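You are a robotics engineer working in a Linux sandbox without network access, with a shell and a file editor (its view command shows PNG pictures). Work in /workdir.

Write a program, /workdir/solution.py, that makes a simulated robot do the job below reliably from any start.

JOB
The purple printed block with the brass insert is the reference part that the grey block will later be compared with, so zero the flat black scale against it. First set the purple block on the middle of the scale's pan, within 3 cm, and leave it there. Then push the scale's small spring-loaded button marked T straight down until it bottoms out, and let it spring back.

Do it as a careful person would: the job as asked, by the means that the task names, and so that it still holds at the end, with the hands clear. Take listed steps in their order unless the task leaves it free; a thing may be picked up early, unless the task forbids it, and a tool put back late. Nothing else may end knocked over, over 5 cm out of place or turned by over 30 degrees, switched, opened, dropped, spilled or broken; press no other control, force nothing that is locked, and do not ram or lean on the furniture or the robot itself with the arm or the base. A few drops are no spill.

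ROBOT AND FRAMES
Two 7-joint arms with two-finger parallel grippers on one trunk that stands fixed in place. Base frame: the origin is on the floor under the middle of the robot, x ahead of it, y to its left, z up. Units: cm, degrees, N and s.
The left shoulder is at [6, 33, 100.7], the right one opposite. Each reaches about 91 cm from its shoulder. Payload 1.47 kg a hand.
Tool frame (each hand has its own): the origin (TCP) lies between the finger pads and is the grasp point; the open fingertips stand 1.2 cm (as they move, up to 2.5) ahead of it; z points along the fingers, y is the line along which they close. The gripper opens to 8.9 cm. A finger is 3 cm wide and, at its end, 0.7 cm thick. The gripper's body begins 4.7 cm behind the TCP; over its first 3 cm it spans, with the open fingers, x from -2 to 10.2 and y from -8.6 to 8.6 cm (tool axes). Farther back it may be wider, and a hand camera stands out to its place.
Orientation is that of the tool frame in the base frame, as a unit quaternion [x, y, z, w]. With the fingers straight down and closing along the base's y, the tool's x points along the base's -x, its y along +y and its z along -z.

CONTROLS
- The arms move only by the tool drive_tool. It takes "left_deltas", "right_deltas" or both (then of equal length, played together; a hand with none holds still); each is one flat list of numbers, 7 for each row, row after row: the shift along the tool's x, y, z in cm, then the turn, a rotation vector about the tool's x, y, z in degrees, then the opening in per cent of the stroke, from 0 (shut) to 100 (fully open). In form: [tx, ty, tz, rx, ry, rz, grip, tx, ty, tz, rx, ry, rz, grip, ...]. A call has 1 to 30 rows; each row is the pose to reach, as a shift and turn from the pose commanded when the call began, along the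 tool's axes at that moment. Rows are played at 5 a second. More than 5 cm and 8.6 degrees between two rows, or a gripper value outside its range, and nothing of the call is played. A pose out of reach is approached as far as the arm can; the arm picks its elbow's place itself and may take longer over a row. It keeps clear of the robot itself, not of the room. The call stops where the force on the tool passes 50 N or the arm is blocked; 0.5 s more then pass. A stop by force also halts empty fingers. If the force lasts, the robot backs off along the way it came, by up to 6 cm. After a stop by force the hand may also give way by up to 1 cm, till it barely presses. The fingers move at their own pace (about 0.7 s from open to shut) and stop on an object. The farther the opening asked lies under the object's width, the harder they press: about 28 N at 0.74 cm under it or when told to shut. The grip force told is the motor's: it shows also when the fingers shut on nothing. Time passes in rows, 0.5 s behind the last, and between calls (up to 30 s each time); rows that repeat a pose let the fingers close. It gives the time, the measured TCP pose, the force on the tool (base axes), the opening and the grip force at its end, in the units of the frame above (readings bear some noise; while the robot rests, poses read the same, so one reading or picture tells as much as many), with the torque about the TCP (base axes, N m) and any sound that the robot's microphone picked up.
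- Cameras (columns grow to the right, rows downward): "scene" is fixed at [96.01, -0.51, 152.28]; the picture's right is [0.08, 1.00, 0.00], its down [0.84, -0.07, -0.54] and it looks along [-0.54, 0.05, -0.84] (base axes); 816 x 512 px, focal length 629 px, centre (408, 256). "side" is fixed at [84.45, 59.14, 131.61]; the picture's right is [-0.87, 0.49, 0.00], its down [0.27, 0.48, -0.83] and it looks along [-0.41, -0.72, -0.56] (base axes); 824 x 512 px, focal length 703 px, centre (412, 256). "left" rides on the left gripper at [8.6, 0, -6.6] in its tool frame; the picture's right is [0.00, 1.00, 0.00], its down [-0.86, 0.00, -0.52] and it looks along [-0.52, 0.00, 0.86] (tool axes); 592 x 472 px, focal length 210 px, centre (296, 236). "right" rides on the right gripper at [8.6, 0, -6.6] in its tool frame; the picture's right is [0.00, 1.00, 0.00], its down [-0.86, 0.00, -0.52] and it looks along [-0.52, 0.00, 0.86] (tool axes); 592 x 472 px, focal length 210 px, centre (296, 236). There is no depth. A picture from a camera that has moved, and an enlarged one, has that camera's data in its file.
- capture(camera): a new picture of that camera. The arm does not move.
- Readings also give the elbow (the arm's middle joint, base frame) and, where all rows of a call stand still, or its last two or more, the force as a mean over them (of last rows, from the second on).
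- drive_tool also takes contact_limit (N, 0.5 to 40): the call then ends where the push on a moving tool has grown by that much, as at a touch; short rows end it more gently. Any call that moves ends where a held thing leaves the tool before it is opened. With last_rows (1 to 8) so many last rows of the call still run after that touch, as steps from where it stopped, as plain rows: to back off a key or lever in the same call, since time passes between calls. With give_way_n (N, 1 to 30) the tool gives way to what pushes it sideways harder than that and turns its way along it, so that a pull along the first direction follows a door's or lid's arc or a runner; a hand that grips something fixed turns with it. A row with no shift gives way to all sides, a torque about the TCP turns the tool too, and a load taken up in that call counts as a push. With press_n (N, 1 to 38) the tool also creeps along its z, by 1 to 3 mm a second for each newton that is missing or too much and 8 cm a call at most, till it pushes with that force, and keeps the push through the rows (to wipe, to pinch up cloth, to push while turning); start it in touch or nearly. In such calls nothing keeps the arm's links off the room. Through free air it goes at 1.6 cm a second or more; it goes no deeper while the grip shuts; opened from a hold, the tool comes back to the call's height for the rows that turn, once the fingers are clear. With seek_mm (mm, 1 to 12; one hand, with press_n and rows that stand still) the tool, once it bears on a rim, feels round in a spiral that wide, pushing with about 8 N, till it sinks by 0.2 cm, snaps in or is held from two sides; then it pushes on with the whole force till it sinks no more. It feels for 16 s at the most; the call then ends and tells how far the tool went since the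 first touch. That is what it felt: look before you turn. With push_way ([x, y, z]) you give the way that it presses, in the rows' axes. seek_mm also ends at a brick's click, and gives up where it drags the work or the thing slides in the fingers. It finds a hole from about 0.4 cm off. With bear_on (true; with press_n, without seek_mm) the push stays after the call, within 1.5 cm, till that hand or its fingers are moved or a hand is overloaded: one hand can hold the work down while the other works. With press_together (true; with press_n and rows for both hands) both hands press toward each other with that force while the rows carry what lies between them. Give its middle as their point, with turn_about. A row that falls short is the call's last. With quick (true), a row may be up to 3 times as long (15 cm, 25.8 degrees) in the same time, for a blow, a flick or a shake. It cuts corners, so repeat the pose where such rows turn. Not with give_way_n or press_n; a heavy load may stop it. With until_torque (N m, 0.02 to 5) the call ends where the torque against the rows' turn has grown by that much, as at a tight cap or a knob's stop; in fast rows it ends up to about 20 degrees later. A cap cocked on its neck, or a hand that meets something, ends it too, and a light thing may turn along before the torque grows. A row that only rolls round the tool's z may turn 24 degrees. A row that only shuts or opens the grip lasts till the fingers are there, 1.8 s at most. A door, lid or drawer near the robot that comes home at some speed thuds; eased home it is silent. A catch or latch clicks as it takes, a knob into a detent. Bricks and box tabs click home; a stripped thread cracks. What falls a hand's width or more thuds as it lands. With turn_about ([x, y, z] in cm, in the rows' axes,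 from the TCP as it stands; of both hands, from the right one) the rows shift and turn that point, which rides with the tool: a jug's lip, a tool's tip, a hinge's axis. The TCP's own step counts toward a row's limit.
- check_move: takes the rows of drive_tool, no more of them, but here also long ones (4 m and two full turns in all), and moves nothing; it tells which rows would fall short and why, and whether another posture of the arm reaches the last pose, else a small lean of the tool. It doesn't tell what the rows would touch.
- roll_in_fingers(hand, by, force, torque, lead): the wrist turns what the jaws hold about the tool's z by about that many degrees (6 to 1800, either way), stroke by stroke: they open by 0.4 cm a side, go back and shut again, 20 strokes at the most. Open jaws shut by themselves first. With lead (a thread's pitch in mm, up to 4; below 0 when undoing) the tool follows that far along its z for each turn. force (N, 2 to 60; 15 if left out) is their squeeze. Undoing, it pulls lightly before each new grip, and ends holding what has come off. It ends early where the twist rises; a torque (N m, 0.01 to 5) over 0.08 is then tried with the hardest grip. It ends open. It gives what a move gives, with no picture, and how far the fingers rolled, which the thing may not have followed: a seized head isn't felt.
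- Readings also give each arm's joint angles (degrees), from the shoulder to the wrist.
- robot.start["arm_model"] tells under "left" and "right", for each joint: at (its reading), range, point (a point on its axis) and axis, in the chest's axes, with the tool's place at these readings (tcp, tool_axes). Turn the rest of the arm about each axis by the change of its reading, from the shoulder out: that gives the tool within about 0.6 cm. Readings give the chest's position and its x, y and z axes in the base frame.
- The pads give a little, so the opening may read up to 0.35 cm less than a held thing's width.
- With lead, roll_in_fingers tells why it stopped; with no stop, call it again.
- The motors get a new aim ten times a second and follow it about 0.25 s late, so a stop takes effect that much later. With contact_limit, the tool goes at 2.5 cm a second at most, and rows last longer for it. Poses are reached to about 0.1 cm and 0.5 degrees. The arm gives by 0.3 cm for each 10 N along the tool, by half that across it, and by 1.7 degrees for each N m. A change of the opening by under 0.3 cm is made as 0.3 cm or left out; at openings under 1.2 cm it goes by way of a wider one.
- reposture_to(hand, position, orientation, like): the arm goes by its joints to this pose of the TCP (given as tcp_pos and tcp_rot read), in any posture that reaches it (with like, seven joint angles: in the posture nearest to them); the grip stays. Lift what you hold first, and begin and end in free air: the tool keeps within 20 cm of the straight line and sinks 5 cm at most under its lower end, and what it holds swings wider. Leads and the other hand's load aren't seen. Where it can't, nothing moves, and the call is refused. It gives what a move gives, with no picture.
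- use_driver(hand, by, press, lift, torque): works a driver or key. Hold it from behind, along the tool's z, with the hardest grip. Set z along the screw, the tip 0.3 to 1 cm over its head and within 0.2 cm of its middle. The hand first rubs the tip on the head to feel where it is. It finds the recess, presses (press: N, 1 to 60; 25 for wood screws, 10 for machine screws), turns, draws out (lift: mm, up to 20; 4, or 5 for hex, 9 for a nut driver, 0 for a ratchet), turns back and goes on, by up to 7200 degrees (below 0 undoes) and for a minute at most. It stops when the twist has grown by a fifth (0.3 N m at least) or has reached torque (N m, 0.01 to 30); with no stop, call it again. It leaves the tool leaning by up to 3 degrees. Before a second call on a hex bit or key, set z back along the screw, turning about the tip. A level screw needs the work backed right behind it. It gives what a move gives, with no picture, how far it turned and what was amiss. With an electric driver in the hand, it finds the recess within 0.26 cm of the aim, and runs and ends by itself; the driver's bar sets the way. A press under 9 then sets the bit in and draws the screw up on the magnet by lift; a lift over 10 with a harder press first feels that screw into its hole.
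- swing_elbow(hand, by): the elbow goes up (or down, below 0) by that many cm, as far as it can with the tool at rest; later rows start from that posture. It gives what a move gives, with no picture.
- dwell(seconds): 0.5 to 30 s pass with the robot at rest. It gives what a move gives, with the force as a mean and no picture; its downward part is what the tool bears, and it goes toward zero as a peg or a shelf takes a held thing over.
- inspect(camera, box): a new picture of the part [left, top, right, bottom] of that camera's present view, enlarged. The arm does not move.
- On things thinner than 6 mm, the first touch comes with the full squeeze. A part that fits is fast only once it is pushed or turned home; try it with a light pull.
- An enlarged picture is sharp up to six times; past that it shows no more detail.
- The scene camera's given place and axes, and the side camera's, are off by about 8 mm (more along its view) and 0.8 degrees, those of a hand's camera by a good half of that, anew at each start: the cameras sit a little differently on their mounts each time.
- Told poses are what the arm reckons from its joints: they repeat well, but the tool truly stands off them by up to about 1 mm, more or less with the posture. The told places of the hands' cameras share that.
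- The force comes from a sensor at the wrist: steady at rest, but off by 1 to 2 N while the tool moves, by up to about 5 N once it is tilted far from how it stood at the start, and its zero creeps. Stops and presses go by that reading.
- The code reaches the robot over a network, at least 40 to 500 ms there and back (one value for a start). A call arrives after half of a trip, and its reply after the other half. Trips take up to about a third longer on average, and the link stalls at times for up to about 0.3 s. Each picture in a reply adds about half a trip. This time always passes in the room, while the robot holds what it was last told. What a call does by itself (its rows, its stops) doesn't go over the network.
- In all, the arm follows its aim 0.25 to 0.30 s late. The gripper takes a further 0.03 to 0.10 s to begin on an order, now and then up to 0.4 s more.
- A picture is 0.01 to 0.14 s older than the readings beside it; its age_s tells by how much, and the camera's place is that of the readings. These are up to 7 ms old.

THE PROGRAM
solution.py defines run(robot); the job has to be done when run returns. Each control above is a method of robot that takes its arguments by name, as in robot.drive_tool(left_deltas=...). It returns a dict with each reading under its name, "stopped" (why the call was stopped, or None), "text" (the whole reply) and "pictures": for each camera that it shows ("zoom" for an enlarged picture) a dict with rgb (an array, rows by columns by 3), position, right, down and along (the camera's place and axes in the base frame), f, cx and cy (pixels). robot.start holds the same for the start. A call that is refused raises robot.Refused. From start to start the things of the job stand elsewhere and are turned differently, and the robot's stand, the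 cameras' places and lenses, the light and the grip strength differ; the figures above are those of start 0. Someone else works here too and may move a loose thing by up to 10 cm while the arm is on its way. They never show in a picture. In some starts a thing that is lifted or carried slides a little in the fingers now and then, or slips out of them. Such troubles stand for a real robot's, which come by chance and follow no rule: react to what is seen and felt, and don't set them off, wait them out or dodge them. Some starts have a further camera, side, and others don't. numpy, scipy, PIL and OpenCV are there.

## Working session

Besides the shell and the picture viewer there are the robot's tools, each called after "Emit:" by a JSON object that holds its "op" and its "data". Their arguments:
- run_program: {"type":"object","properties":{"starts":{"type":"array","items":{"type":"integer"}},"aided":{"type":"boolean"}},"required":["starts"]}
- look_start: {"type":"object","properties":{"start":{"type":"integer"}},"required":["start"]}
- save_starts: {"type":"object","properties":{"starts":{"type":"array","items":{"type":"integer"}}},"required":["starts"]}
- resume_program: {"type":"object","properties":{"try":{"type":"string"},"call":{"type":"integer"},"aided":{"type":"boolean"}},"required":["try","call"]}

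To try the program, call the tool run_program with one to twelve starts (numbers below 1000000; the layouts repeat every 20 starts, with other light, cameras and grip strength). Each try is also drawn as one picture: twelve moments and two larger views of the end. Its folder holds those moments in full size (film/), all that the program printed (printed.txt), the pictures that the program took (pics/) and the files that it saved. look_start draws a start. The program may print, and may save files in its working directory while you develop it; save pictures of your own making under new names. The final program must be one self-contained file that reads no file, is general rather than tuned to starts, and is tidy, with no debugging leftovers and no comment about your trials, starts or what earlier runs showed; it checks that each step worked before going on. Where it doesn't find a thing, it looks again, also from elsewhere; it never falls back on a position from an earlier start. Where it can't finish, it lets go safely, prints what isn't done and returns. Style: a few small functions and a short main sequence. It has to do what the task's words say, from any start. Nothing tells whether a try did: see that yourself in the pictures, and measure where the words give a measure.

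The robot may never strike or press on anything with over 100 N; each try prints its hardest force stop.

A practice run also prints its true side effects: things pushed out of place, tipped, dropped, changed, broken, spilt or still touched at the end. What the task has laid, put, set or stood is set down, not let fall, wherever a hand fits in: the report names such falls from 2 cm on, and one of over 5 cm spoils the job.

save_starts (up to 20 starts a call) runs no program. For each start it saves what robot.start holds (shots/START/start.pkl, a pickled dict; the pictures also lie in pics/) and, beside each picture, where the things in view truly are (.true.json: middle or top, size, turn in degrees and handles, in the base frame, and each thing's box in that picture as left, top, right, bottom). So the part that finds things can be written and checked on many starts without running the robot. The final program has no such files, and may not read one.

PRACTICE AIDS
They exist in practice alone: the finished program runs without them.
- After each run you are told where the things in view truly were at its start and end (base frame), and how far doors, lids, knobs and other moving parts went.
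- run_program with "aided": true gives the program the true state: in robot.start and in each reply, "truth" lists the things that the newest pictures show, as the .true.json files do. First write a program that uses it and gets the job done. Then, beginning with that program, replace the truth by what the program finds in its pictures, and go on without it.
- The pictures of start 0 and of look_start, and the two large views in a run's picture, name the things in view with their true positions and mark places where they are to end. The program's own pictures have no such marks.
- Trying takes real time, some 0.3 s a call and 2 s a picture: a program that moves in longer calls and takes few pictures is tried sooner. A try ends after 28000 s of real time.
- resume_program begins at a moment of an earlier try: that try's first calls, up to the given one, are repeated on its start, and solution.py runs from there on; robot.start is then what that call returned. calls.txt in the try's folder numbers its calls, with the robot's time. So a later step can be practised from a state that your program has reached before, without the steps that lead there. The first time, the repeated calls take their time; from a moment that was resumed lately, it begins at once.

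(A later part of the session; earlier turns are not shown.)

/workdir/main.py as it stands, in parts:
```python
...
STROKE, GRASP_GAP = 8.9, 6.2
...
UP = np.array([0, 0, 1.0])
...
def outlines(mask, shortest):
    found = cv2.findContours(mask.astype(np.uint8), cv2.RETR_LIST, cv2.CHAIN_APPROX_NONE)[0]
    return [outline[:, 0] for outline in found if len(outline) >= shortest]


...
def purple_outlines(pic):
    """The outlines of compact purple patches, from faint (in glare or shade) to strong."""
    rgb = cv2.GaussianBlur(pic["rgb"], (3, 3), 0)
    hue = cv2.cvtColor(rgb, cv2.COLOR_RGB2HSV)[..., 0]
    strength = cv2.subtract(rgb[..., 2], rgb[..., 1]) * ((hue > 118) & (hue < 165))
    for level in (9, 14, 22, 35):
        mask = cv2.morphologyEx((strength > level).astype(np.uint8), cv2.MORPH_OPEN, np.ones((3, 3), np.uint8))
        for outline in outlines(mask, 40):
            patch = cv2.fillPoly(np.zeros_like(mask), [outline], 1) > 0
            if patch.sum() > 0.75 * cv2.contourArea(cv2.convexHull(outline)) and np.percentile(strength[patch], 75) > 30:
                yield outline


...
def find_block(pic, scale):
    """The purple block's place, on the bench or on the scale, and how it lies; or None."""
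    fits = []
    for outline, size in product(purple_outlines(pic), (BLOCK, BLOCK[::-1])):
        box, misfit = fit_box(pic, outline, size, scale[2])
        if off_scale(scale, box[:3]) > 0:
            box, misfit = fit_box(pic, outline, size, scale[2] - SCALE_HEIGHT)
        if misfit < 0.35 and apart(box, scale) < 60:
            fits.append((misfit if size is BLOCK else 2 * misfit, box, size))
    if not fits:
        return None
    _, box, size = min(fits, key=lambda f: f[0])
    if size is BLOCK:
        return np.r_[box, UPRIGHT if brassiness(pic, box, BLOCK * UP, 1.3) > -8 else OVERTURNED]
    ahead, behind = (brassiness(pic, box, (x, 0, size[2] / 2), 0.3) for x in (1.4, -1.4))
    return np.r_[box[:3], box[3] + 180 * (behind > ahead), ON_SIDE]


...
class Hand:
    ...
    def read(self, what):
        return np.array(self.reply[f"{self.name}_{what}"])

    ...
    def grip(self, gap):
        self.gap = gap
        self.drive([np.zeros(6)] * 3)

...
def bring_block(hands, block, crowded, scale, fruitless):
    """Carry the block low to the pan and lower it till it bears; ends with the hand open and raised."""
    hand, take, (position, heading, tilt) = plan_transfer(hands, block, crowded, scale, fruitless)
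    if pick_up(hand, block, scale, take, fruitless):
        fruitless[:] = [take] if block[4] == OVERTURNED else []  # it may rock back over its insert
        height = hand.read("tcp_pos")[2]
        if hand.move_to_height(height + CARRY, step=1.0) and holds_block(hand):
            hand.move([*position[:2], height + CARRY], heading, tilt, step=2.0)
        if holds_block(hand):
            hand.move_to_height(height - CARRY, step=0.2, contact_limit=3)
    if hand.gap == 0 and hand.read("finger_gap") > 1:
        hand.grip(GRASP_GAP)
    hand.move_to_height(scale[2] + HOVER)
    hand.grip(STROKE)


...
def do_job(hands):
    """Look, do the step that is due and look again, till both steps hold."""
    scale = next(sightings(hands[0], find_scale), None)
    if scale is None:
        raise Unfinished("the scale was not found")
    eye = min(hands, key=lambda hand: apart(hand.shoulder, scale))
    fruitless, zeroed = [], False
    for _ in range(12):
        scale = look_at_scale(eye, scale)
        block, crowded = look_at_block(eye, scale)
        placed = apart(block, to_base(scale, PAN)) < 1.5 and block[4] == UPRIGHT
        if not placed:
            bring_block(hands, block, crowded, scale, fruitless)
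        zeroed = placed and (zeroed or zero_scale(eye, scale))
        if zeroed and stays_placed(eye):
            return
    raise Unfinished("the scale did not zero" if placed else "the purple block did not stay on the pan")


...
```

```bash
cd /workdir && grep -v "brass\|find_scale\|crowd\|find_block" runs/010_start14/log.txt | grep -A3 -B5 "left the tool" | cut -c1-150; grep -c reposture runs/010*/log.txt
```

```text
 29 t56.4 l n3 [52.25, -10.16, 77.64] F[0.0, -0.5, 0.3] g3.8/23.6 j[35, 44, 9, 84, -8, 51, -14]  
      TRUTH printed block [52.2, -10.0, 76.0] 28.0 0
    pick_up -> True
 30 t58.4 l n5 [52.2, -10.17, 80.85] F[-0.1, -0.5, 0.0] g3.8/23.9 j[35, 41, 10, 84, -8, 54, -14]  
      TRUTH printed block [52.1, -10.0, 79.3] 28.0 0
 31 t61.1 l n11 [60.11, 3.63, 81.8] F[0.1, 0.0, 0.3] g0.0/17.4 j[25, 37, 4, 90, -3, 52, -7] stopped in row 9 (left hand): the held thing left the tool
      TRUTH printed block [57.4, -0.8, 76.0] 43.0 0
 32 t63.4 l n3 [60.13, 3.63, 81.81] F[0.0, -0.2, 0.3] g6.24/0.2 j[25, 37, 4, 90, -3, 52, -7]  
DROP 1.1 [([57.4, -0.8, 76.0], 43.0, 0)]
--
 53 t97.0 l n21 [52.16, -5.02, 77.09] F[-0.2, 0.0, 0.7] g6.2/0.1 j[32, 38, 8, 96, -7, 45, 7] stopped in row 17 (left hand): the force on the tool chan
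 54 t98.4 l n2 [52.12, -5.0, 77.62] F[0.1, -0.2, -0.2] g6.2/0.1 j[32, 38, 8, 96, -7, 46, 7]  
 55 t100.4 l n3 [52.14, -5.0, 77.64] F[0.0, -0.2, -0.1] g3.8/23.4 j[32, 38, 8, 96, -7, 46, 7]  
      TRUTH printed block [52.1, -5.0, 76.0] 53.0 0
    pick_up -> True
 56 t102.5 l n5 [52.13, -5.04, 80.79] F[-0.2, -0.1, 0.1] g0.0/9.9 j[32, 35, 8, 95, -6, 49, 6] stopped in row 5 (left hand): the held thing left the to
      TRUTH printed block [52.0, -4.9, 76.0] 53.0 0
 57 t104.1 l n3 [52.08, -5.09, 85.83] F[-0.1, -0.1, -0.1] g0.0/18.7 j[31, 30, 9, 93, -5, 55, 6]  
 58 t106.5 l n3 [52.08, -5.08, 85.8] F[-0.1, -0.1, -0.1] g8.88/0.0 j[31, 30, 9, 93, -5, 55, 6]  
--
 87 t159.2 l n3 [67.87, -0.56, 77.92] F[0.0, -0.1, -0.1] g4.12/24.0 j[78, 68, -54, 93, -13, 16, 90]  
      TRUTH printed block [68.6, -0.3, 76.7] 20.0 165
    pick_up -> True
 88 t161.2 l n5 [67.82, -0.55, 81.13] F[0.0, -0.3, -0.3] g4.04/22.1 j[79, 64, -56, 95, -13, 17, 88]  
      TRUTH printed block [68.5, -0.3, 79.9] 20.0 169
 89 t163.2 l n10 [65.99, 7.98, 81.15] F[-0.3, -0.7, -0.1] g0.0/19.1 j[35, 34, -12, 105, -11, 18, 35] stopped in row 6 (left hand): the held thing left
      TRUTH printed block [65.8, 4.0, 76.7] 14.0 157
 90 t164.9 l n3 [65.98, 8.01, 85.74] F[0.0, -0.3, -0.1] g0.0/19.3 j[35, 29, -12, 105, -11, 24, 34]  
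 91 t167.1 l n3 [65.99, 8.0, 85.75] F[0.0, -0.3, -0.1] g8.88/0.1 j[35, 29, -12, 105, -11, 24, 34]  
--
101 t183.2 l n22 [65.78, 3.07, 78.85] F[0.0, -0.3, 0.6] g6.2/0.5 j[30, 51, -5, 70, 4, 58, 39] stopped in row 10 (left hand): the force on the tool cha
102 t184.6 l n2 [65.75, 3.08, 79.31] F[0.1, -0.2, -0.1] g6.2/0.1 j[30, 50, -5, 71, 5, 58, 39]  
103 t186.7 l n3 [66.1, 2.53, 80.59] F[0.9, -3.7, 11.4] g0.0/19.1 j[30, 49, -5, 70, 4, 58, 39]  
      TRUTH printed block [66.1, 3.9, 76.7] 15.0 161
    pick_up -> False
104 t188.1 l n3 [65.85, 3.05, 84.43] F[0.1, -0.4, 0.0] g0.0/19.6 j[30, 47, -5, 67, 4, 65, 40] stopped in row 3 (left hand): the held thing left the to
      TRUTH printed block [65.8, 4.1, 76.7] 9.0 157
105 t190.3 l n3 [65.85, 3.05, 84.46] F[0.0, -0.2, -0.1] g8.88/0.1 j[30, 47, -5, 67, 4, 65, 40]  
106 t192.7 l n7 [52.11, 13.81, 86.22] F[0.2, -0.5, 0.1] g8.88/0.0 j[23, 13, 0, 118, 0, 48, 0]  
runs/010_start12/log.txt:2
runs/010_start14/log.txt:4
runs/010_start16/log.txt:1
runs/010_start17/log.txt:3
```

```bash
cd /workdir && python3 - <<'E'
s=open('main.py').read()
def rep(a,b):
    global s
    assert s.count(a)==1,(a,s.count(a))
    s=s.replace(a,b)
rep('''    if hand.gap == 0 and hand.read("finger_gap") > 1:
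        hand.grip(GRASP_GAP)
''','''    hand.grip(min(hand.read("finger_gap") + 2.4, GRASP_GAP))
''')
rep("range(12)","range(15)")
open('main.py','w').write(s)
E
cat main.py | sed -n 1,60p; echo ...; sed -n 205,545p main.py; grep -h brassiness runs/0{07,08,09,10}*/log.txt | wc -l
```

```text
"""Set the purple block on the middle of the scale's pan, then zero the scale with its T button.

Units are cm, degrees and N. A thing's place is [x, y, z, yaw] in the base frame: the block's lies
in the middle of its underside, the scale's in the middle of its display, with x toward the pan.
The block's fifth number is how it lies: UPRIGHT, ON_SIDE (with its insert along x) or OVERTURNED.
A hand's heading is the way its camera sticks out; its tilt leans the fingers that same way.
"""
from contextlib import suppress
from itertools import chain, islice, product

import cv2
import numpy as np
from scipy.optimize import least_squares
from scipy.spatial.transform import Rotation

BLOCK = np.array([3.8, 3.8, 2.0])
UPRIGHT, ON_SIDE, OVERTURNED = range(3)
DISPLAY_LONG, DISPLAY_SHORT = 6.0, 2.4
BUTTON, PAN = (0, -5.5, 0.3), (10.4, 0, 0)              # from the scale's place
SCALE_MIDDLE, SCALE_HALF, SCALE_HEIGHT = (8.6, 0), (11.0, 8.5), 1.8
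BUTTON_TRAVEL, PUSH = 0.2, 8.0

STROKE, GRASP_GAP = 8.9, 6.2
TIP_SHUT, TIP_AT_GRASP_GAP, FINGER_WIDTH = 2.4, 2.0, 3.0  # tips: how far ahead of the TCP
PADS, IN_VIEW = (0, 0, 1.2), (2.5, 0, 9.3)              # in the tool frame
SHIFTS = (0, 0, 0), (4, 0, 0), (0, 5, 0), (0, -5, 0)    # of the view, to get out of glare
WRIST_BACK, WRIST_ASIDE, WRIST_REACH, MOST_TILT = 24.7, 7.6, 62.0, 75
EASY_POSTURE, POSTURE_PLAY = [25, 5, -8, 108, 0, 67, 0], [80, 80, 80, 80, 80, 80, 120]
HOVER, CARRY = 9.0, 3.2                                 # heights of the empty TCP, the carried block
RIGHTING = 55                                           # a turn after which the block tips on by itself
UP = np.array([0, 0, 1.0])


class Unfinished(Exception):
    """The job can't go on."""


# ---------------------------------------------------------------- geometry

def wrap(angle, period=360):
    return (angle + period / 2) % period - period / 2


def apart(a, b):
    return np.hypot(a[0] - b[0], a[1] - b[1])


def to_base(place, points):
    return Rotation.from_euler("z", place[3], degrees=True).apply(points) + place[:3]


def tool_frame(heading, tilt):
    return Rotation.from_euler("ZYX", [heading, -tilt, 180], degrees=True)


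def off_scale(scale, points):
    """How far points lie outside the scale's outline; below 0 inside it."""
    local = (points - scale[:3]) @ Rotation.from_euler("z", scale[3], degrees=True).as_matrix()
    return (np.abs(local[..., :2] - SCALE_MIDDLE) - SCALE_HALF).max(-1)

...
    left, top, width, height, _ = signs[0]
    return not ink[top + height // 3:top + 2 * height // 3, left + width // 2].any()


def crowding(pic, block, scale):
    """From 0 to 1: how much stands where the fingers come down, closing along the block's y or x.

    On the bench that is the scale and whatever has sharp edges; on the scale, only its button.
    """
    patch, x, y = top_view(pic, block[:4] + [0, 0, BLOCK[2], 0], 7, 7, 0.1)
    points = to_base(block, np.c_[x.ravel(), y.ravel(), np.zeros(x.size)]).reshape(*x.shape, 3)
    steps = cv2.morphologyEx(cv2.medianBlur(patch, 3), cv2.MORPH_GRADIENT, np.ones((3, 3), np.uint8))
    taken = np.interp(steps.max(-1), (50, 110), (0, 1))
    taken[off_scale(scale, points) < 0] = off_scale(scale, block[:3]) > 0
    taken[np.linalg.norm((points - to_base(scale, BUTTON))[..., :2], axis=-1) < 1] = 1
    taken[np.maximum(abs(x), abs(y)) < BLOCK[0] / 2 + 0.7] = 0
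    aside = [np.maximum(abs(a) - FINGER_WIDTH / 2, abs(b) - GRASP_GAP / 2 - 1) for a, b in ((x, y), (y, x))]
    return [(taken * np.interp(distance, (0, 1), (1, 0))).max() for distance in aside]


# ---------------------------------------------------------------- moving

class Hand:
    """One arm, moved along straight lines; only one hand at a time is over the bench."""

    def __init__(self, robot, name):
        self.robot, self.name, self.reply = robot, name, robot.start
        self.side = 1 if name == "left" else -1
        self.shoulder = np.add(robot.start["chest position"], robot.start["arm_model"][name]["point"][0])
        self.gap, self.parked = STROKE, False
        self.other = self.camera_error = None

    def read(self, what):
        return np.array(self.reply[f"{self.name}_{what}"])

    def rotation(self):
        return Rotation.from_quat(self.read("tcp_rot"))

    def angles(self):
        """Heading and tilt; the heading runs over the turn that this wrist can make."""
        axes = self.rotation().as_matrix()
        heading = np.degrees(np.arctan2(axes[0, 1], -axes[1, 1]))
        return wrap(heading + 10 * self.side) - 10 * self.side, np.degrees(np.arcsin(axes[2, 0]))

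    def bearing(self, point):
        return np.degrees(np.arctan2(point[1] - self.shoulder[1], point[0] - self.shoulder[0]))

    def spare_reach(self, position, heading, tilt):
        """How much farther from the shoulder a pose could lie; below 0 it is out of reach."""
        fingers = tool_frame(heading, tilt).apply(UP)
        wrist = position - WRIST_BACK * fingers - self.shoulder
        along = wrist @ fingers
        return WRIST_REACH - np.hypot(along, np.linalg.norm(wrist - along * fingers) - WRIST_ASIDE)

    def reaches(self, position, heading, tilt):
        return tilt <= MOST_TILT and self.spare_reach(position, heading, tilt) > 0

    def drive(self, rows, **options):
        """Play rows of shift and turn; tells whether they ran to their end."""
        flat = [float(v) for row in rows for v in (*row, 100 * self.gap / STROKE)]
        self.reply = self.robot.drive_tool(**{f"{self.name}_deltas": flat}, **options)
        return not self.reply["stopped"]

    def move(self, position, heading=None, tilt=None, step=3.0, **options):
        start = np.r_[self.read("tcp_pos"), self.angles()]
        goal = np.r_[position, start[3:] if heading is None else (heading, tilt)]
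        way = goal - start
        count = int(max(np.linalg.norm(way[:3]) / step, np.linalg.norm(way[3:]) / 7.5)) + 1
        poses = list(np.linspace(start, goal, count + 1)[1:]) + [goal]
        for first in range(0, len(poses), 30):
            here, back = self.read("tcp_pos"), self.rotation().inv()
            rows = [(*back.apply(p[:3] - here), *(back * tool_frame(*p[3:])).as_rotvec(degrees=True))
                    for p in poses[first:first + 30]]
            if not self.drive(rows, **options):
                return False
        return True

    def move_to_height(self, z, **options):
        return self.move([*self.read("tcp_pos")[:2], z], **options)

    def grip(self, gap):
        self.gap = gap
        self.drive([np.zeros(6)] * 3)

    def rise(self):
        self.move_to_height(max(self.read("tcp_pos")[2], self.shoulder[2] - 5))

    def park(self):
        if not self.parked:
            self.rise()
            self.parked = self.move(self.shoulder + [42, 21 * self.side, 2], self.angles()[0], 0)

    def unfold(self):
        """Come out in front with the elbow up and all joints far from their limits."""
        self.rise()
        with suppress(self.robot.Refused):
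            self.reply = self.robot.reposture_to(
                hand=self.name, position=(self.shoulder + [48, -15 * self.side, 0]).tolist(),
                orientation=tool_frame(-17 * self.side, 0).as_quat().tolist(), like=EASY_POSTURE)

    def travel(self, position, heading, tilt):
        """Go through free air to a pose, or as far toward it as the arm reaches."""
        self.other.park()
        self.parked = False
        if (abs(self.read("joint angles") - EASY_POSTURE) > POSTURE_PLAY).any():
            self.unfold()
        short = min(self.spare_reach(position, heading, tilt), 0)
        position = to_base(np.r_[position, self.bearing(position)], (short, 0, 0))
        if not self.move(position, heading, tilt):
            raise Unfinished(f"the {self.name} arm was stopped: {self.reply['stopped']}")

    def is_over(self, position):
        return apart(self.read("tcp_pos"), position) < 0.5

    def picture(self, close_up=False):
        """The hand camera's view, or its middle at twice the size, with its place corrected."""
        if close_up:
            height, width = self.robot.start["pictures"][self.name]["rgb"].shape[:2]
            box = [width // 4, height // 6, 3 * width // 4, 2 * height // 3]
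            pic = self.robot.inspect(camera=self.name, box=box)["pictures"]["zoom"]
        else:
            pic = self.robot.capture(camera=self.name)["pictures"][self.name]
        if self.camera_error is None:
            return pic
        return {**pic, "position": pic["position"] - self.rotation().apply(self.camera_error)}


def over(point, tool_point, heading, tilt):
    """The pose that brings a point of the tool frame onto a point of the room."""
    return point - tool_frame(heading, tilt).apply(tool_point), heading, tilt


# ---------------------------------------------------------------- looking

def sightings(hand, find):
    """Where the cameras see a thing: as they stand, then with each hand high over the bench."""
    def pictures():
        yield hand.picture()
        for camera in hand.robot.start["pictures"]:
            if camera != hand.name:
                yield hand.robot.capture(camera=camera)["pictures"][camera]
        for looker, inward in product((hand, hand.other), (40, 15)):
            looker.travel(looker.shoulder + [48, -inward * looker.side, 0], -20 * looker.side, 20)
            yield looker.picture()

    return (place for place in map(find, pictures()) if place is not None)


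def scale_views(eye, scale):
    """Look at the display from one side after another; gives the views that are free of glare."""
    for shift, (turn, tilt) in product(SHIFTS, ((0, 0), (-60, 0), (-45, 30), (30, 30), (45, 0))):
        panel = to_base(scale, np.multiply(BUTTON, 0.4))
        eye.travel(*over(panel, np.add(IN_VIEW, shift), eye.bearing(panel) + turn, tilt))
        pic = eye.picture(close_up=True)
        seen = find_scale(pic)
        if seen is not None:
            scale = seen
            yield scale, pic


def camera_error(eye, scale):
    """How far the hand's camera is off its told place, in the tool frame; None if views disagree.

    The error turns with the hand while the scale stays, so a fit over views tells them apart.
    """
    views = [(seen[:3], eye.rotation().as_matrix()) for seen, _ in islice(scale_views(eye, scale), 4)]
    if len(views) < 2:
        return None
    small_error = np.c_[np.zeros((3, 3)), 0.15 * np.eye(3)]
    model = np.vstack([np.c_[np.eye(3), axes] for _, axes in views] + [small_error])
    seen = np.concatenate([place for place, _ in views] + [np.zeros(3)])
    fit = np.linalg.lstsq(model, seen, rcond=None)[0]
    return fit[3:] if np.abs(model @ fit - seen).max() < 0.5 else None


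def look_at_scale(eye, last_seen):
    """The scale's place from close by."""
    for guess in chain([last_seen], sightings(eye, find_scale)):
        if eye.camera_error is None:
            eye.camera_error = camera_error(eye, guess)
        if eye.camera_error is not None:
            for scale, _ in scale_views(eye, guess):
                return scale
    raise Unfinished("the scale was not found")


def look_at_block(eye, scale):
    """The block's place from close above it, as two views agree, and how crowded it is round it."""
    for guess in sightings(eye, lambda pic: find_block(pic, scale)):
        for shift in SHIFTS:
            eye.travel(*over(guess[:3] + BLOCK[2] * UP, np.add(IN_VIEW, shift), eye.bearing(guess), 20))
            pic = eye.picture()
            block = find_block(pic, scale)
            if block is not None:
                if apart(block, guess) < 3 and block[4] == guess[4]:
                    return block, crowding(pic, block, scale)
                guess = block
    raise Unfinished("the purple block was not found")


# ---------------------------------------------------------------- the job's steps

def grips(block):
    """The ways to carry the block: quarter turns from its x, and tilts to add at start and end.

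    The insert is never squeezed, and a change of tilt on the way rights a block that fell over.
    """
    if block[4] == UPRIGHT:
        return product(range(4), [(0, 0)])
    if block[4] == OVERTURNED:
        return product(range(4), [(0, RIGHTING), (RIGHTING, 0)])
    return [(0, (0, RIGHTING)), (2, (RIGHTING, 0)), (0, (0, 0)), (2, (0, 0))]


def plan_transfer(hands, block, crowded, scale, fruitless):
    """The hand, its pose at the block and its pose over the pan, as upright and free as can be.

    Right beside the scale the fingers keep a little outward. Grips that proved fruitless come last.
    """
    outward = off_scale(scale, block[:3] + np.eye(3)) - off_scale(scale, block[:3])
    spot, pan, plans = block[:3] + outward * is_beside(scale, block), to_base(scale, PAN), []
    for hand, (quarter, (first, last)), tilt in product(hands, grips(block), range(0, 51, 10)):
        twist = wrap(block[3] + 90 * quarter - hand.bearing(block))
        take = over(spot + BLOCK[2] / 2 * UP, PADS, hand.bearing(block) + twist, tilt + first)
        leave = over(pan + BLOCK[2] / 2 * UP, PADS, hand.bearing(pan), tilt + last)
        if abs(twist) < 100 and hand.reaches(*take) and hand.reaches(*leave):
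            repeats = sum(abs(wrap(take[1] - old[1], 180)) < 30 and abs(take[2] - old[2]) < RIGHTING
                          for old in fruitless)
            cost = (tilt + abs(twist) / 10 + 15 * hand.parked + 100 * (first == last)
                    + 200 * crowded[quarter % 2] + 300 * repeats)
            plans.append((cost, hand, take, leave))
    if not plans:
        raise Unfinished("the purple block or the pan is out of reach")
    return min(plans, key=lambda plan: plan[0])[1:]


def holds_block(hand):
    return abs(hand.read("finger_gap") - BLOCK[0]) < 0.6 and hand.read("grasp_force") > 5


def pick_up(hand, block, scale, take, fruitless):
    """Grip the block by its sides, just over what it stands on; tells whether it is held."""
    position, heading, tilt = take
    hand.gap = GRASP_GAP
    hand.travel([*position[:2], block[2] + HOVER], heading, tilt)
    seen = find_block(hand.picture(), scale)
    if seen is not None and (apart(seen, block) > 2 or abs(wrap(seen[3] - block[3], 90)) > 20):
        return False
    lean = np.radians(tilt)
    touch = block[2] + TIP_AT_GRASP_GAP * np.cos(lean) + FINGER_WIDTH / 2 * np.sin(lean)
    hand.move([*position[:2], touch + 3.8], heading, tilt)
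    if hand.is_over(position):
        hand.move_to_height(touch - 1.2, step=0.25, contact_limit=3)
    height = hand.read("tcp_pos")[2]
    if height > touch + 1:
        fruitless.append(take)
    if height > touch + 1 + SCALE_HEIGHT * is_beside(scale, block):  # it may lean on the scale's edge
        return False
    hand.move_to_height(height + 0.55)
    hand.grip(0)
    return holds_block(hand)


def bring_block(hands, block, crowded, scale, fruitless):
    """Carry the block low to the pan and lower it till it bears; ends with the hand open and raised."""
    hand, take, (position, heading, tilt) = plan_transfer(hands, block, crowded, scale, fruitless)
    if pick_up(hand, block, scale, take, fruitless):
        fruitless[:] = [take] if block[4] == OVERTURNED else []  # it may rock back over its insert
        height = hand.read("tcp_pos")[2]
        if hand.move_to_height(height + CARRY, step=1.0) and holds_block(hand):
            hand.move([*position[:2], height + CARRY], heading, tilt, step=2.0)
        if holds_block(hand):
            hand.move_to_height(height - CARRY, step=0.2, contact_limit=3)
    hand.grip(min(hand.read("finger_gap") + 2.4, GRASP_GAP))
    hand.move_to_height(scale[2] + HOVER)
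    hand.grip(STROKE)


def push_button(hand, scale):
    """Push T straight down with the shut fingertips; tells whether it was felt to bottom out."""
    button = to_base(scale, BUTTON)
    bottom, heading = button[2] - BUTTON_TRAVEL + TIP_SHUT, hand.bearing(button)
    hand.gap = 0
    hand.travel([*button[:2], bottom + 6], heading, 0)
    hand.grip(0)
    hand.move([*button[:2], bottom + 2], heading, 0, step=1.5)
    free, pushed = hand.read("ft_force")[2], False
    if hand.is_over(button):
        touched = not hand.move([*button[:2], bottom - 1.5], heading, 0, step=0.15, contact_limit=3)
        if touched and abs(hand.read("tcp_pos")[2] - bottom) < 1.5:
            hand.drive([np.zeros(6)] * 8, press_n=PUSH)
            pushed = hand.read("ft_force")[2] - free > 0.7 * PUSH
    hand.move_to_height(scale[2] + HOVER, step=1.5)
    hand.grip(STROKE)
    return pushed


def zero_scale(eye, scale):
    """Push T where the scale now stands; tells whether it bottomed out and the display shows zero."""
    scale = look_at_scale(eye, scale)
    if not push_button(eye, scale):
        return False
    return any(shows_zero(pic, seen) for seen, pic in islice(scale_views(eye, scale), 3))


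def stays_placed(eye):
    """Draw back and tell whether the block is still seen on the pan's middle."""
    def distance(pic):
        scale = find_scale(pic)
        block = None if scale is None else find_block(pic, scale)
        return None if block is None else apart(block, to_base(scale, PAN))

    eye.park()
    return any(off < 2.5 for off in islice(sightings(eye, distance), 3))


def do_job(hands):
    """Look, do the step that is due and look again, till both steps hold."""
    scale = next(sightings(hands[0], find_scale), None)
    if scale is None:
        raise Unfinished("the scale was not found")
    eye = min(hands, key=lambda hand: apart(hand.shoulder, scale))
    fruitless, zeroed = [], False
    for _ in range(15):
        scale = look_at_scale(eye, scale)
        block, crowded = look_at_block(eye, scale)
        placed = apart(block, to_base(scale, PAN)) < 1.5 and block[4] == UPRIGHT
        if not placed:
            bring_block(hands, block, crowded, scale, fruitless)
        zeroed = placed and (zeroed or zero_scale(eye, scale))
        if zeroed and stays_placed(eye):
            return
    raise Unfinished("the scale did not zero" if placed else "the purple block did not stay on the pan")


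def run(robot):
    hands = left, right = Hand(robot, "left"), Hand(robot, "right")
    left.other, right.other = right, left
    try:
        do_job(hands)
        print("Done: the purple block is on the middle of the pan and the scale shows zero.")
342
```

```bash
cd /workdir && python3 - <<'E'
import glob,re
# close views: classification and margin against the latest true tilt
import collections
vals=collections.defaultdict(list)
for f in sorted(glob.glob('runs/0[01]*/log.txt')):
    L=open(f).read().splitlines(); tilt=None; grey=None
    for i,l in enumerate(L):
        m=re.search(r'TRUTH printed block \[(.*)\] (\S+) (\d+)',l)
        if m and not (m.group(2)=='-90.0' and m.group(3)=='0' and float(m.group(1).split(',')[1])%5==0): tilt=int(m.group(3))
        if 'crowding' in l and 'brass' in L[i-2]:
            lie=L[i-1].strip(' ]').split()[-1]
            vals[(0 if tilt<45 else 1 if tilt<120 else 2,lie)].append(float(L[i-2].split()[-1]))
for k,v in vals.items(): print(k,len(v),sorted(v)[:6],sorted(v)[-4:])
E
```

```text
(0, '0.') 79 [10.0, 10.84, 13.0, 19.0, 19.0, 22.0] [92.0, 93.84, 95.0, 95.84]
(2, '2.') 15 [-115.0, -109.0, -100.0, -98.0, -93.0, -92.0] [-84.0, -75.0, -71.0, -48.0]
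(1, '1.') 9 [3.0, 15.64, 55.64, 59.0, 66.64, 80.64] [80.64, 81.0, 89.64, 94.0]
```

```bash
cd /workdir && python3 - <<'E'
s=open('main.py').read()
def rep(a,b):
    global s
    assert s.count(a)==1,(a,s.count(a))
    s=s.replace(a,b)
rep("BLOCK * UP, 1.3) > -8","BLOCK * UP, 1.3) > -20")
rep('''        mask = cv2.morphologyEx((strength > level).astype(np.uint8), cv2.MORPH_OPEN, np.ones((3, 3), np.uint8))
        for outline in outlines(mask, 40):
            patch = cv2.fillPoly(np.zeros_like(mask), [outline], 1) > 0
            if patch.sum() > 0.75 * cv2.contourArea(cv2.convexHull(outline)) and np.percentile(strength[patch], 75) > 30:
''','''        mask = cv2.morphologyEx(np.uint8(strength > level), cv2.MORPH_OPEN, np.ones((3, 3), np.uint8))
        for outline in outlines(mask, 40):
            patch = cv2.fillPoly(np.zeros_like(mask), [outline], 1) > 0
            compact = patch.sum() > 0.75 * cv2.contourArea(cv2.convexHull(outline))
            if compact and np.percentile(strength[patch], 75) > 30:
''')
open('main.py','w').write(s)
E
awk 'length>110' main.py; cp main.py solution.py; python3 -c "import solution"; python3 -m pyflakes solution.py 2>&1 | head; sed -n 60,205p solution.py
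```

```text
python3.13: No module named pyflakes
def is_beside(scale, block):
    """Whether the block lies so near the scale that a finger may come down on that."""
    return 0 < off_scale(scale, block[:3]) < 4.2


def camera_axes(pic):
    return np.array([pic["right"], pic["down"], pic["along"]])


def project(pic, points):
    seen = (points - pic["position"]) @ camera_axes(pic).T
    return seen[..., :2] / seen[..., 2:] * pic["f"] + [pic["cx"] - 0.5, pic["cy"] - 0.5]


def rays(pic, pixels):
    """The lines of sight through pixels, each as long as it takes to sink by 1 cm."""
    flat = (pixels - np.array([pic["cx"] - 0.5, pic["cy"] - 0.5])) / pic["f"]
    sight = np.c_[flat, np.ones(len(flat))] @ camera_axes(pic)
    return sight / np.maximum(-sight[:, 2:], 1e-3)


def top_view(pic, place, half_x, half_y, step):
    """The level patch round a place as seen from above (x up, y left), and its pixels' x and y."""
    x, y = np.meshgrid(np.arange(half_x, -half_x - step / 2, -step),
                       np.arange(half_y, -half_y - step / 2, -step), indexing="ij")
    pixels = project(pic, to_base(place, np.c_[x.ravel(), y.ravel(), np.zeros(x.size)]))
    pixels = pixels.reshape(*x.shape, 2).astype(np.float32)
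    return cv2.remap(pic["rgb"], pixels, None, cv2.INTER_LINEAR), x, y


# ---------------------------------------------------------------- seeing

def outlines(mask, shortest):
    found = cv2.findContours(mask.astype(np.uint8), cv2.RETR_LIST, cv2.CHAIN_APPROX_NONE)[0]
    return [outline[:, 0] for outline in found if len(outline) >= shortest]


def display_place(pic, outline):
    """Where a bright outline lies if it has the display's shape; its size gives the distance."""
    flat = (rays(pic, outline)[:, :2] * 100).astype(np.float32)
    middle, (long, short), yaw = cv2.minAreaRect(flat)
    if long >= short:
        yaw += 90
    short, long = sorted([long, short])
    if short < 1 or abs(long / short * DISPLAY_SHORT / DISPLAY_LONG - 1) > 0.12:
        return None
    if cv2.contourArea(flat) < 0.85 * long * short:
        return None
    drop = 100 * (DISPLAY_LONG + DISPLAY_SHORT) / (long + short)
    return np.r_[pic["position"] + drop * np.r_[np.array(middle) / 100, -1], yaw]


def t_likeness(pic, scale):
    """How well the spot where this scale has its button matches a white T."""
    patch, x, y = top_view(pic, np.r_[to_base(scale, BUTTON), scale[3]], 1.0, 1.0, 0.05)
    strokes = cv2.morphologyEx(patch[..., 1], cv2.MORPH_TOPHAT, np.ones((11, 11), np.uint8))
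    letter = (abs(x) < 0.46) & ((abs(y) < 0.11) | ((x > 0.24) & (abs(y) < 0.41)))
    blur = 0.6 * np.linalg.norm(scale[:3] - pic["position"]) / pic["f"] / 0.05
    letter = cv2.GaussianBlur(255 * letter.astype(np.uint8), (0, 0), blur + 0.5)[8:-8, 8:-8]
    return cv2.matchTemplate(strokes, letter, cv2.TM_CCOEFF_NORMED).max()


def find_scale(pic):
    """The scale's place from its display and the T beside it, or None."""
    found = []
    for level in range(50, 240, 15):
        for outline in outlines(pic["rgb"][..., 1] > level, 50):
            place = display_place(pic, outline)
            if place is not None and 8 < pic["position"][2] - place[2] < 110:
                found += [(t_likeness(pic, p), p) for p in (place, place + [0, 0, 0, 180])]
    found = sorted((f for f in found if f[0] > 0.7), key=lambda f: -f[0])
    if not found:
        return None
    best = found[0][1]
    offsets = [np.r_[p[:3] - best[:3], wrap(p[3] - best[3])] for _, p in found if apart(p, best) < 3]
    return best + np.median(offsets, axis=0)


def fit_box(pic, outline, size, floor):
    """The place of a box on that floor which best fills an outline, and the misfit in cm."""
    angles = np.radians(np.arange(0, 360, 10))
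    ways = np.array([np.cos(angles), np.sin(angles)])
    extent = (outline @ ways).max(0) + 0.3
    corners = np.array(list(product((-0.5, 0.5), (-0.5, 0.5), (0, 1)))) * size
    guess = pic["position"] + rays(pic, outline).mean(0) * (pic["position"][2] - floor - size[2] / 2)
    pixel = np.linalg.norm(guess - pic["position"]) / pic["f"]

    def misfit(q):
        drawn = project(pic, to_base(np.array([q[0], q[1], floor, q[2]]), corners))
        return ((drawn @ ways).max(0) - extent) * pixel

    fit = min((least_squares(misfit, [*guess[:2], yaw], x_scale=[1, 1, 30], max_nfev=20)
               for yaw in (0, 60, 120)), key=lambda f: f.cost)
    return np.array([*fit.x[:2], floor, fit.x[2]]), np.sqrt(np.mean(fit.fun ** 2))


def purple_outlines(pic):
    """The outlines of compact purple patches, from faint (in glare or shade) to strong."""
    rgb = cv2.GaussianBlur(pic["rgb"], (3, 3), 0)
    hue = cv2.cvtColor(rgb, cv2.COLOR_RGB2HSV)[..., 0]
    strength = cv2.subtract(rgb[..., 2], rgb[..., 1]) * ((hue > 118) & (hue < 165))
    for level in (9, 14, 22, 35):
        mask = cv2.morphologyEx(np.uint8(strength > level), cv2.MORPH_OPEN, np.ones((3, 3), np.uint8))
        for outline in outlines(mask, 40):
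            patch = cv2.fillPoly(np.zeros_like(mask), [outline], 1) > 0
            compact = patch.sum() > 0.75 * cv2.contourArea(cv2.convexHull(outline))
            if compact and np.percentile(strength[patch], 75) > 30:
                yield outline


def brassiness(pic, box, point, reach):
    """How much greener than blue it gets round a point of the box: purple stays well below 0."""
    patch = top_view(pic, np.r_[to_base(box, point), box[3]], reach, reach, 0.05)[0].astype(int)
    return np.percentile(patch[..., 1] - patch[..., 2], 98)


def find_block(pic, scale):
    """The purple block's place, on the bench or on the scale, and how it lies; or None."""
    fits = []
    for outline, size in product(purple_outlines(pic), (BLOCK, BLOCK[::-1])):
        box, misfit = fit_box(pic, outline, size, scale[2])
        if off_scale(scale, box[:3]) > 0:
            box, misfit = fit_box(pic, outline, size, scale[2] - SCALE_HEIGHT)
        if misfit < 0.35 and apart(box, scale) < 60:
            fits.append((misfit if size is BLOCK else 2 * misfit, box, size))
    if not fits:
        return None
    _, box, size = min(fits, key=lambda f: f[0])
    if size is BLOCK:
        return np.r_[box, UPRIGHT if brassiness(pic, box, BLOCK * UP, 1.3) > -20 else OVERTURNED]
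    ahead, behind = (brassiness(pic, box, (x, 0, size[2] / 2), 0.3) for x in (1.4, -1.4))
    return np.r_[box[:3], box[3] + 180 * (behind > ahead), ON_SIDE]


def shows_zero(pic, scale):
    """Whether the display holds just two signs, of which the first is hollow: "0 g"."""
    patch, x, y = top_view(pic, scale, DISPLAY_SHORT / 2 - 0.15, DISPLAY_LONG / 2 - 0.2, 0.04)
    grey = cv2.GaussianBlur(patch[..., 1], (3, 3), 0)
    shade = cv2.morphologyEx(grey, cv2.MORPH_BLACKHAT, np.ones((13, 13), np.uint8))
    ink = cv2.threshold(shade, 0, 1, cv2.THRESH_OTSU)[1]
    _, _, signs, _ = cv2.connectedComponentsWithStats(ink)
    signs = sorted(tuple(s) for s in signs[1:] if s[4] > 40)
    if len(signs) != 2:
        return False
```

Emit:
{"op": "run_program", "data": {"starts": [100,101,102,103,104,113], "aided": false}}

```text
start 100: the program ran to its end; ended at 95 s after 55 calls; force stops 0; side effects: none; picture: runs/011_start100/film.png
truly, at the start (base frame, cm): printed block middle [55.4, -11.5, 76.0], turned 115.0 degrees; kitchen scale pan top [69.8, 10.0, 76.8], turned -90.0 degrees; kitchen scale tare button middle [59.4, 4.5, 76.9], slid to -0.0 (shut 0.0, open 0.2); large brass insert middle [55.4, -11.5, 77.2], slid to 0.0 (shut 0.0, open 0.6); kitchen scale middle [68.0, 10.0, 75.9], turned -90.0 degrees; large brass insert middle [65.0, -25.0, 77.2], slid to 0.0 (shut 0.0, open 0.6); printed block middle [65.0, -25.0, 76.0], turned -90.0 degrees; sponge middle [82.0, 27.0, 76.6]; pliers middle [78.7, -12.1, 75.8], turned -86.0 degrees
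truly, at the end (base frame, cm): printed block middle [70.0, 9.8, 77.8], turned 70.0 degrees; kitchen scale pan top [69.8, 10.0, 76.8], turned -90.0 degrees; kitchen scale tare button middle [59.4, 4.5, 76.9], slid to -0.0 (shut 0.0, open 0.2); 35 mm screw middle [60.2, -77.4, 75.2], turned -19.0 degrees; brass standoff middle [55.5, -80.3, 75.2], turned -158.0 degrees; screw gauge middle [61.0, -79.8, 75.1], turned -40.0 degrees; small round motor middle [76.8, -67.4, 76.0], turned -88.0 degrees; glue stick middle [79.5, -39.0, 79.8], turned -90.0 degrees; 50 mm screw middle [68.6, -78.1, 75.2], turned -176.0 degrees; large brass insert middle [65.0, -25.0, 77.2], slid to 0.0 (shut 0.0, open 0.6); 48 mm screw middle [67.8, -79.2, 75.2], turned 168.0 degrees; purple spacer middle [75.8, -71.8, 75.3], turned -48.0 degrees; printed block middle [65.0, -25.0, 76.0], turned -90.0 degrees; sanding block middle [82.0, 42.0, 76.5], turned -86.0 degrees
truly, parts that move: kitchen scale tare button slides from 0 (shut) to 2 (open) mm: -0 at the start, -0 to 2 on the way, -0 at the end; large brass insert slides from 0 (shut) to 6 (open) mm: 0 at the start, 0 to 0 on the way, 0 at the end; press handle slides from 0 (shut) to 58 (open) mm: -0 at the start, -0 to -0 on the way, -0 at the end; insert press switch turns from -12 (shut) to 12 (open) degrees: -12 at the start, -12 to -12 on the way, -12 at the end
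Done: the purple block is on the middle of the pan and the scale shows zero.

start 101: the program ran to its end; ended at 122 s after 65 calls; force stops 0; side effects: none; picture: runs/011_start101/film.png
truly, at the start (base frame, cm): printed block middle [61.5, -22.4, 76.0], turned -82.0 degrees; kitchen scale pan top [74.8, 10.0, 76.8], turned -90.0 degrees; kitchen scale tare button middle [64.4, 4.5, 76.9], slid to -0.0 (shut 0.0, open 0.2); large brass insert middle [61.5, -22.4, 77.2], slid to 0.0 (shut 0.0, open 0.6); large brass insert middle [70.0, -25.0, 77.2], slid to 0.0 (shut 0.0, open 0.6); printed block middle [70.0, -25.0, 76.0], turned -90.0 degrees; glue stick middle [84.5, -39.0, 79.8], turned -90.0 degrees; kitchen scale middle [73.0, 10.0, 75.9], turned -90.0 degrees; pliers middle [83.7, -12.1, 75.8], turned -86.0 degrees; sponge middle [87.0, 27.0, 76.6]
truly, at the end (base frame, cm): printed block middle [74.7, 10.1, 77.8], turned -58.0 degrees; kitchen scale pan top [74.8, 10.0, 76.8], turned -90.0 degrees; kitchen scale tare button middle [64.4, 4.5, 76.9], slid to -0.0 (shut 0.0, open 0.2); 34 mm screw middle [69.3, -73.5, 75.2], turned 51.0 degrees; 35 mm screw middle [65.2, -77.4, 75.2], turned -19.0 degrees; brass standoff middle [60.5, -80.3, 75.2], turned -158.0 degrees; 34 mm screw middle [67.0, -76.3, 75.2], turned -4.0 degrees; washer middle [70.8, -74.5, 75.0], turned -80.0 degrees; 18 mm screw middle [67.2, -78.5, 75.2], turned 24.0 degrees; 21 mm screw middle [69.5, -77.0, 75.2], turned 90.0 degrees; 10 mm screw middle [72.8, -73.9, 75.2], turned -119.0 degrees; screw gauge middle [66.0, -79.8, 75.1], turned -40.0 degrees; 21 mm screw middle [70.7, -77.8, 75.2], turned -137.0 degrees; steel pin middle [75.9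, -71.4, 75.1], turned -100.0 degrees; 13 mm screw middle [72.1, -76.9, 75.2], turned -118.0 degrees; 13 mm screw middle [72.6, -77.1, 75.2], turned -127.0 degrees
truly, parts that move: kitchen scale tare button slides from 0 (shut) to 2 (open) mm: -0 at the start, -0 to 2 on the way, -0 at the end; large brass insert slides from 0 (shut) to 6 (open) mm: 0 at the start, 0 to 0 on the way, 0 at the end; press handle slides from 0 (shut) to 58 (open) mm: -0 at the start, -0 to -0 on the way, -0 at the end; insert press switch turns from -12 (shut) to 12 (open) degrees: -12 at the start, -12 to -12 on the way, -12 at the end
Done: the purple block is on the middle of the pan and the scale shows zero.

start 102: the program ran to its end; ended at 90 s after 53 calls; force stops 0; side effects: none; picture: runs/011_start102/film.png
truly, at the start (base frame, cm): printed block middle [64.4, -12.8, 76.0], turned -138.0 degrees; kitchen scale pan top [74.8, 10.0, 76.8], turned -90.0 degrees; kitchen scale tare button middle [64.4, 4.5, 76.9], slid to -0.0 (shut 0.0, open 0.2); large brass insert middle [64.4, -12.8, 77.2], slid to 0.0 (shut 0.0, open 0.6); large brass insert middle [70.0, -25.0, 77.2], slid to 0.0 (shut 0.0, open 0.6); printed block middle [70.0, -25.0, 76.0], turned -90.0 degrees; kitchen scale middle [73.0, 10.0, 75.9], turned -90.0 degrees
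truly, at the end (base frame, cm): printed block middle [74.8, 10.0, 77.8], turned -108.0 degrees; kitchen scale pan top [74.8, 10.0, 76.8], turned -90.0 degrees; kitchen scale tare button middle [64.4, 4.5, 76.9], slid to -0.0 (shut 0.0, open 0.2); 35 mm screw middle [65.2, -77.4, 75.2], turned -19.0 degrees; 34 mm screw middle [67.0, -76.3, 75.2], turned -4.0 degrees; screw gauge middle [65.9, -79.8, 75.1], turned -40.0 degrees; steel drive gear middle [78.5, -69.4, 75.4], turned -60.0 degrees; large brass insert middle [70.0, -25.0, 77.2], slid to 0.0 (shut 0.0, open 0.6); 50 mm screw middle [73.5, -78.1, 75.2], turned -176.0 degrees; 48 mm screw middle [72.8, -79.2, 75.2], turned 168.0 degrees; small round motor middle [81.8, -67.4, 76.0], turned -88.0 degrees
truly, parts that move: kitchen scale tare button slides from 0 (shut) to 2 (open) mm: -0 at the start, -0 to 2 on the way, -0 at the end; large brass insert slides from 0 (shut) to 6 (open) mm: 0 at the start, 0 to 0 on the way, 0 at the end; press handle slides from 0 (shut) to 58 (open) mm: -0 at the start, -0 to -0 on the way, -0 at the end; insert press switch turns from -12 (shut) to 12 (open) degrees: -12 at the start, -12 to -12 on the way, -12 at the end
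Done: the purple block is on the middle of the pan and the scale shows zero.

start 103: the program ran to its end; ended at 128 s after 65 calls; force stops 0; side effects: none; picture: runs/011_start103/film.png
truly, at the start (base frame, cm): printed block middle [50.6, -16.9, 76.0], turned -74.0 degrees; kitchen scale pan top [64.8, 15.0, 76.8], turned -90.0 degrees; kitchen scale tare button middle [54.4, 9.5, 76.9], slid to -0.0 (shut 0.0, open 0.2); large brass insert middle [50.6, -16.9, 77.2], slid to 0.0 (shut 0.0, open 0.6); large brass insert middle [60.0, -20.0, 77.2], slid to 0.0 (shut 0.0, open 0.6); kitchen scale middle [63.0, 15.0, 75.9], turned -90.0 degrees; printed block middle [60.0, -20.0, 76.0], turned -90.0 degrees; pliers middle [73.7, -7.2, 75.8], turned -86.0 degrees; filament end middle [74.9, -24.5, 75.2], turned -82.0 degrees; glue stick middle [74.5, -34.0, 79.8], turned -90.0 degrees; sponge middle [77.0, 32.0, 76.6]; press handle middle [87.1, -7.0, 95.4], slid to -0.0 (shut 0.0, open 5.8)
truly, at the end (base frame, cm): printed block middle [64.6, 15.1, 77.8], turned -107.0 degrees; kitchen scale pan top [64.8, 15.0, 76.8], turned -90.0 degrees; kitchen scale tare button middle [54.4, 9.5, 76.9], slid to -0.0 (shut 0.0, open 0.2); 34 mm screw middle [57.0, -71.3, 75.2], turned -4.0 degrees; 35 mm screw middle [55.2, -72.4, 75.2], turned -19.0 degrees; brass standoff middle [50.5, -75.3, 75.2], turned -158.0 degrees; screw gauge middle [56.0, -74.8, 75.1], turned -40.0 degrees; small round motor middle [71.8, -62.4, 76.0], turned -88.0 degrees; 50 mm screw middle [63.5, -73.1, 75.2], turned -176.0 degrees; 48 mm screw middle [62.8, -74.2, 75.2], turned 168.0 degrees; purple spacer middle [70.8, -66.8, 75.3], turned -48.0 degrees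; sanding block middle [77.0, 47.0, 76.5], turned -86.0 degrees; white gear middle [72.9, -70.9, 75.7], turned -108.0 degrees; label maker power button middle [80.2, -50.2, 79.0], slid to -0.0 (shut 0.0, open 0.2); glue stick middle [74.5, -34.0, 79.8], turned -90.0 degrees; label maker print button middle [81.6, -55.7, 79.0], slid to -0.0 (shut 0.0, open 0.2)
truly, parts that move: kitchen scale tare button slides from 0 (shut) to 2 (open) mm: -0 at the start, -0 to 2 on the way, -0 at the end; large brass insert slides from 0 (shut) to 6 (open) mm: 0 at the start, 0 to 0 on the way, 0 at the end; press handle slides from 0 (shut) to 58 (open) mm: -0 at the start, -0 to -0 on the way, -0 at the end; label maker power button slides from 0 (shut) to 2 (open) mm: -0 at the start, -0 to -0 on the way, -0 at the end; label maker print button slides from 0 (shut) to 2 (open) mm: -0 at the start, -0 to -0 on the way, -0 at the end
Done: the purple block is on the middle of the pan and the scale shows zero.

start 104: the program ran to its end; ended at 90 s after 69 calls; force stops 0; side effects: none; picture: runs/011_start104/film.png
truly, at the start (base frame, cm): printed block middle [64.3, -9.5, 76.0], turned 130.0 degrees; kitchen scale pan top [69.8, 5.0, 76.8], turned -90.0 degrees; kitchen scale tare button middle [59.4, -0.5, 76.9], slid to -0.0 (shut 0.0, open 0.2); large brass insert middle [65.0, -30.0, 77.2], slid to 0.0 (shut 0.0, open 0.6); printed block middle [65.0, -30.0, 76.0], turned -90.0 degrees; large brass insert middle [64.3, -9.5, 77.2], slid to 0.0 (shut 0.0, open 0.6); kitchen scale middle [68.0, 5.0, 75.9], turned -90.0 degrees; pliers middle [78.7, -17.2, 75.8], turned -86.0 degrees; filament end middle [79.9, -34.5, 75.2], turned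 -82.0 degrees; sponge middle [82.0, 22.0, 76.6]; glue stick middle [79.5, -44.0, 79.8], turned -90.0 degrees; sanding block middle [82.0, 37.0, 76.5], turned -86.0 degrees; press handle middle [92.1, -17.0, 95.4], slid to -0.0 (shut 0.0, open 5.8)
truly, at the end (base frame, cm): printed block middle [69.7, 4.9, 77.8], turned 156.0 degrees; kitchen scale pan top [69.8, 5.0, 76.8], turned -90.0 degrees; kitchen scale tare button middle [59.4, -0.5, 76.9], slid to -0.0 (shut 0.0, open 0.2); large brass insert middle [65.0, -30.0, 77.2], slid to 0.0 (shut 0.0, open 0.6); printed block middle [65.0, -30.0, 76.0], turned -90.0 degrees; glue stick middle [79.5, -44.0, 79.8], turned -90.0 degrees; 34 mm screw middle [64.2, -78.5, 75.2], turned 51.0 degrees; 34 mm screw middle [62.0, -81.3, 75.2], turned -4.0 degrees; 35 mm screw middle [60.2, -82.4, 75.2], turned -19.0 degrees; brass standoff middle [55.5, -85.3, 75.2], turned -158.0 degrees; small round motor middle [76.8, -72.4, 76.0], turned -88.0 degrees; screw gauge middle [60.9, -84.8, 75.1], turned -40.0 degrees
truly, parts that move: kitchen scale tare button slides from 0 (shut) to 2 (open) mm: -0 at the start, -0 to 2 on the way, -0 at the end; large brass insert slides from 0 (shut) to 6 (open) mm: 0 at the start, 0 to 0 on the way, 0 at the end; press handle slides from 0 (shut) to 58 (open) mm: -0 at the start, -0 to -0 on the way, -0 at the end; insert press switch turns from -12 (shut) to 12 (open) degrees: -12 at the start, -12 to -12 on the way, -12 at the end; label maker power button slides from 0 (shut) to 2 (open) mm: -0 at the start, -0 to -0 on the way, -0 at the end
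Done: the purple block is on the middle of the pan and the scale shows zero.

start 113: the program ran to its end; ended at 101 s after 68 calls; force stops 0; side effects: none; picture: runs/011_start113/film.png
truly, at the start (base frame, cm): printed block middle [62.7, -19.2, 76.0], turned -180.0 degrees; kitchen scale pan top [69.8, 10.0, 76.8], turned -90.0 degrees; kitchen scale tare button middle [59.4, 4.5, 76.9], slid to -0.0 (shut 0.0, open 0.2); large brass insert middle [65.0, -25.0, 77.2], slid to 0.0 (shut 0.0, open 0.6); printed block middle [65.0, -25.0, 76.0], turned -90.0 degrees; large brass insert middle [62.7, -19.2, 77.2], slid to 0.0 (shut 0.0, open 0.6); glue stick middle [79.5, -39.0, 79.8], turned -90.0 degrees; filament end middle [79.9, -29.4, 75.2], turned -82.0 degrees; pliers middle [78.7, -12.1, 75.8], turned -86.0 degrees; kitchen scale middle [68.0, 10.0, 75.9], turned -90.0 degrees; press handle middle [92.1, -12.0, 95.4], slid to -0.0 (shut 0.0, open 5.8); steel parts dish middle [90.0, -42.5, 76.6], turned -90.0 degrees; failed print middle [94.0, -26.2, 75.6], turned -115.0 degrees
truly, at the end (base frame, cm): printed block middle [69.8, 9.9, 77.8], turned -110.0 degrees; kitchen scale pan top [69.8, 10.0, 76.8], turned -90.0 degrees; kitchen scale tare button middle [59.4, 4.5, 76.9], slid to -0.0 (shut 0.0, open 0.2); brass standoff middle [55.5, -80.3, 75.2], turned -158.0 degrees; screw gauge middle [61.0, -79.8, 75.1], turned -40.0 degrees; small round motor middle [76.8, -67.4, 76.0], turned -88.0 degrees; glue stick middle [79.5, -39.0, 79.8], turned -90.0 degrees; 50 mm screw middle [68.6, -78.1, 75.2], turned -176.0 degrees; large brass insert middle [65.0, -25.0, 77.2], slid to 0.0 (shut 0.0, open 0.6); 48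 mm screw middle [67.8, -79.2, 75.2], turned 168.0 degrees; printed block middle [65.0, -25.0, 76.0], turned -90.0 degrees; sanding block middle [82.0, 42.0, 76.5], turned -86.0 degrees
truly, parts that move: kitchen scale tare button slides from 0 (shut) to 2 (open) mm: -0 at the start, -0 to 2 on the way, -0 at the end; large brass insert slides from 0 (shut) to 6 (open) mm: 0 at the start, 0 to 0 on the way, 0 at the end; press handle slides from 0 (shut) to 58 (open) mm: -0 at the start, -0 to -0 on the way, -0 at the end; insert press switch turns from -12 (shut) to 12 (open) degrees: -12 at the start, -12 to -12 on the way, -12 at the end
Done: the purple block is on the middle of the pan and the scale shows zero.
```

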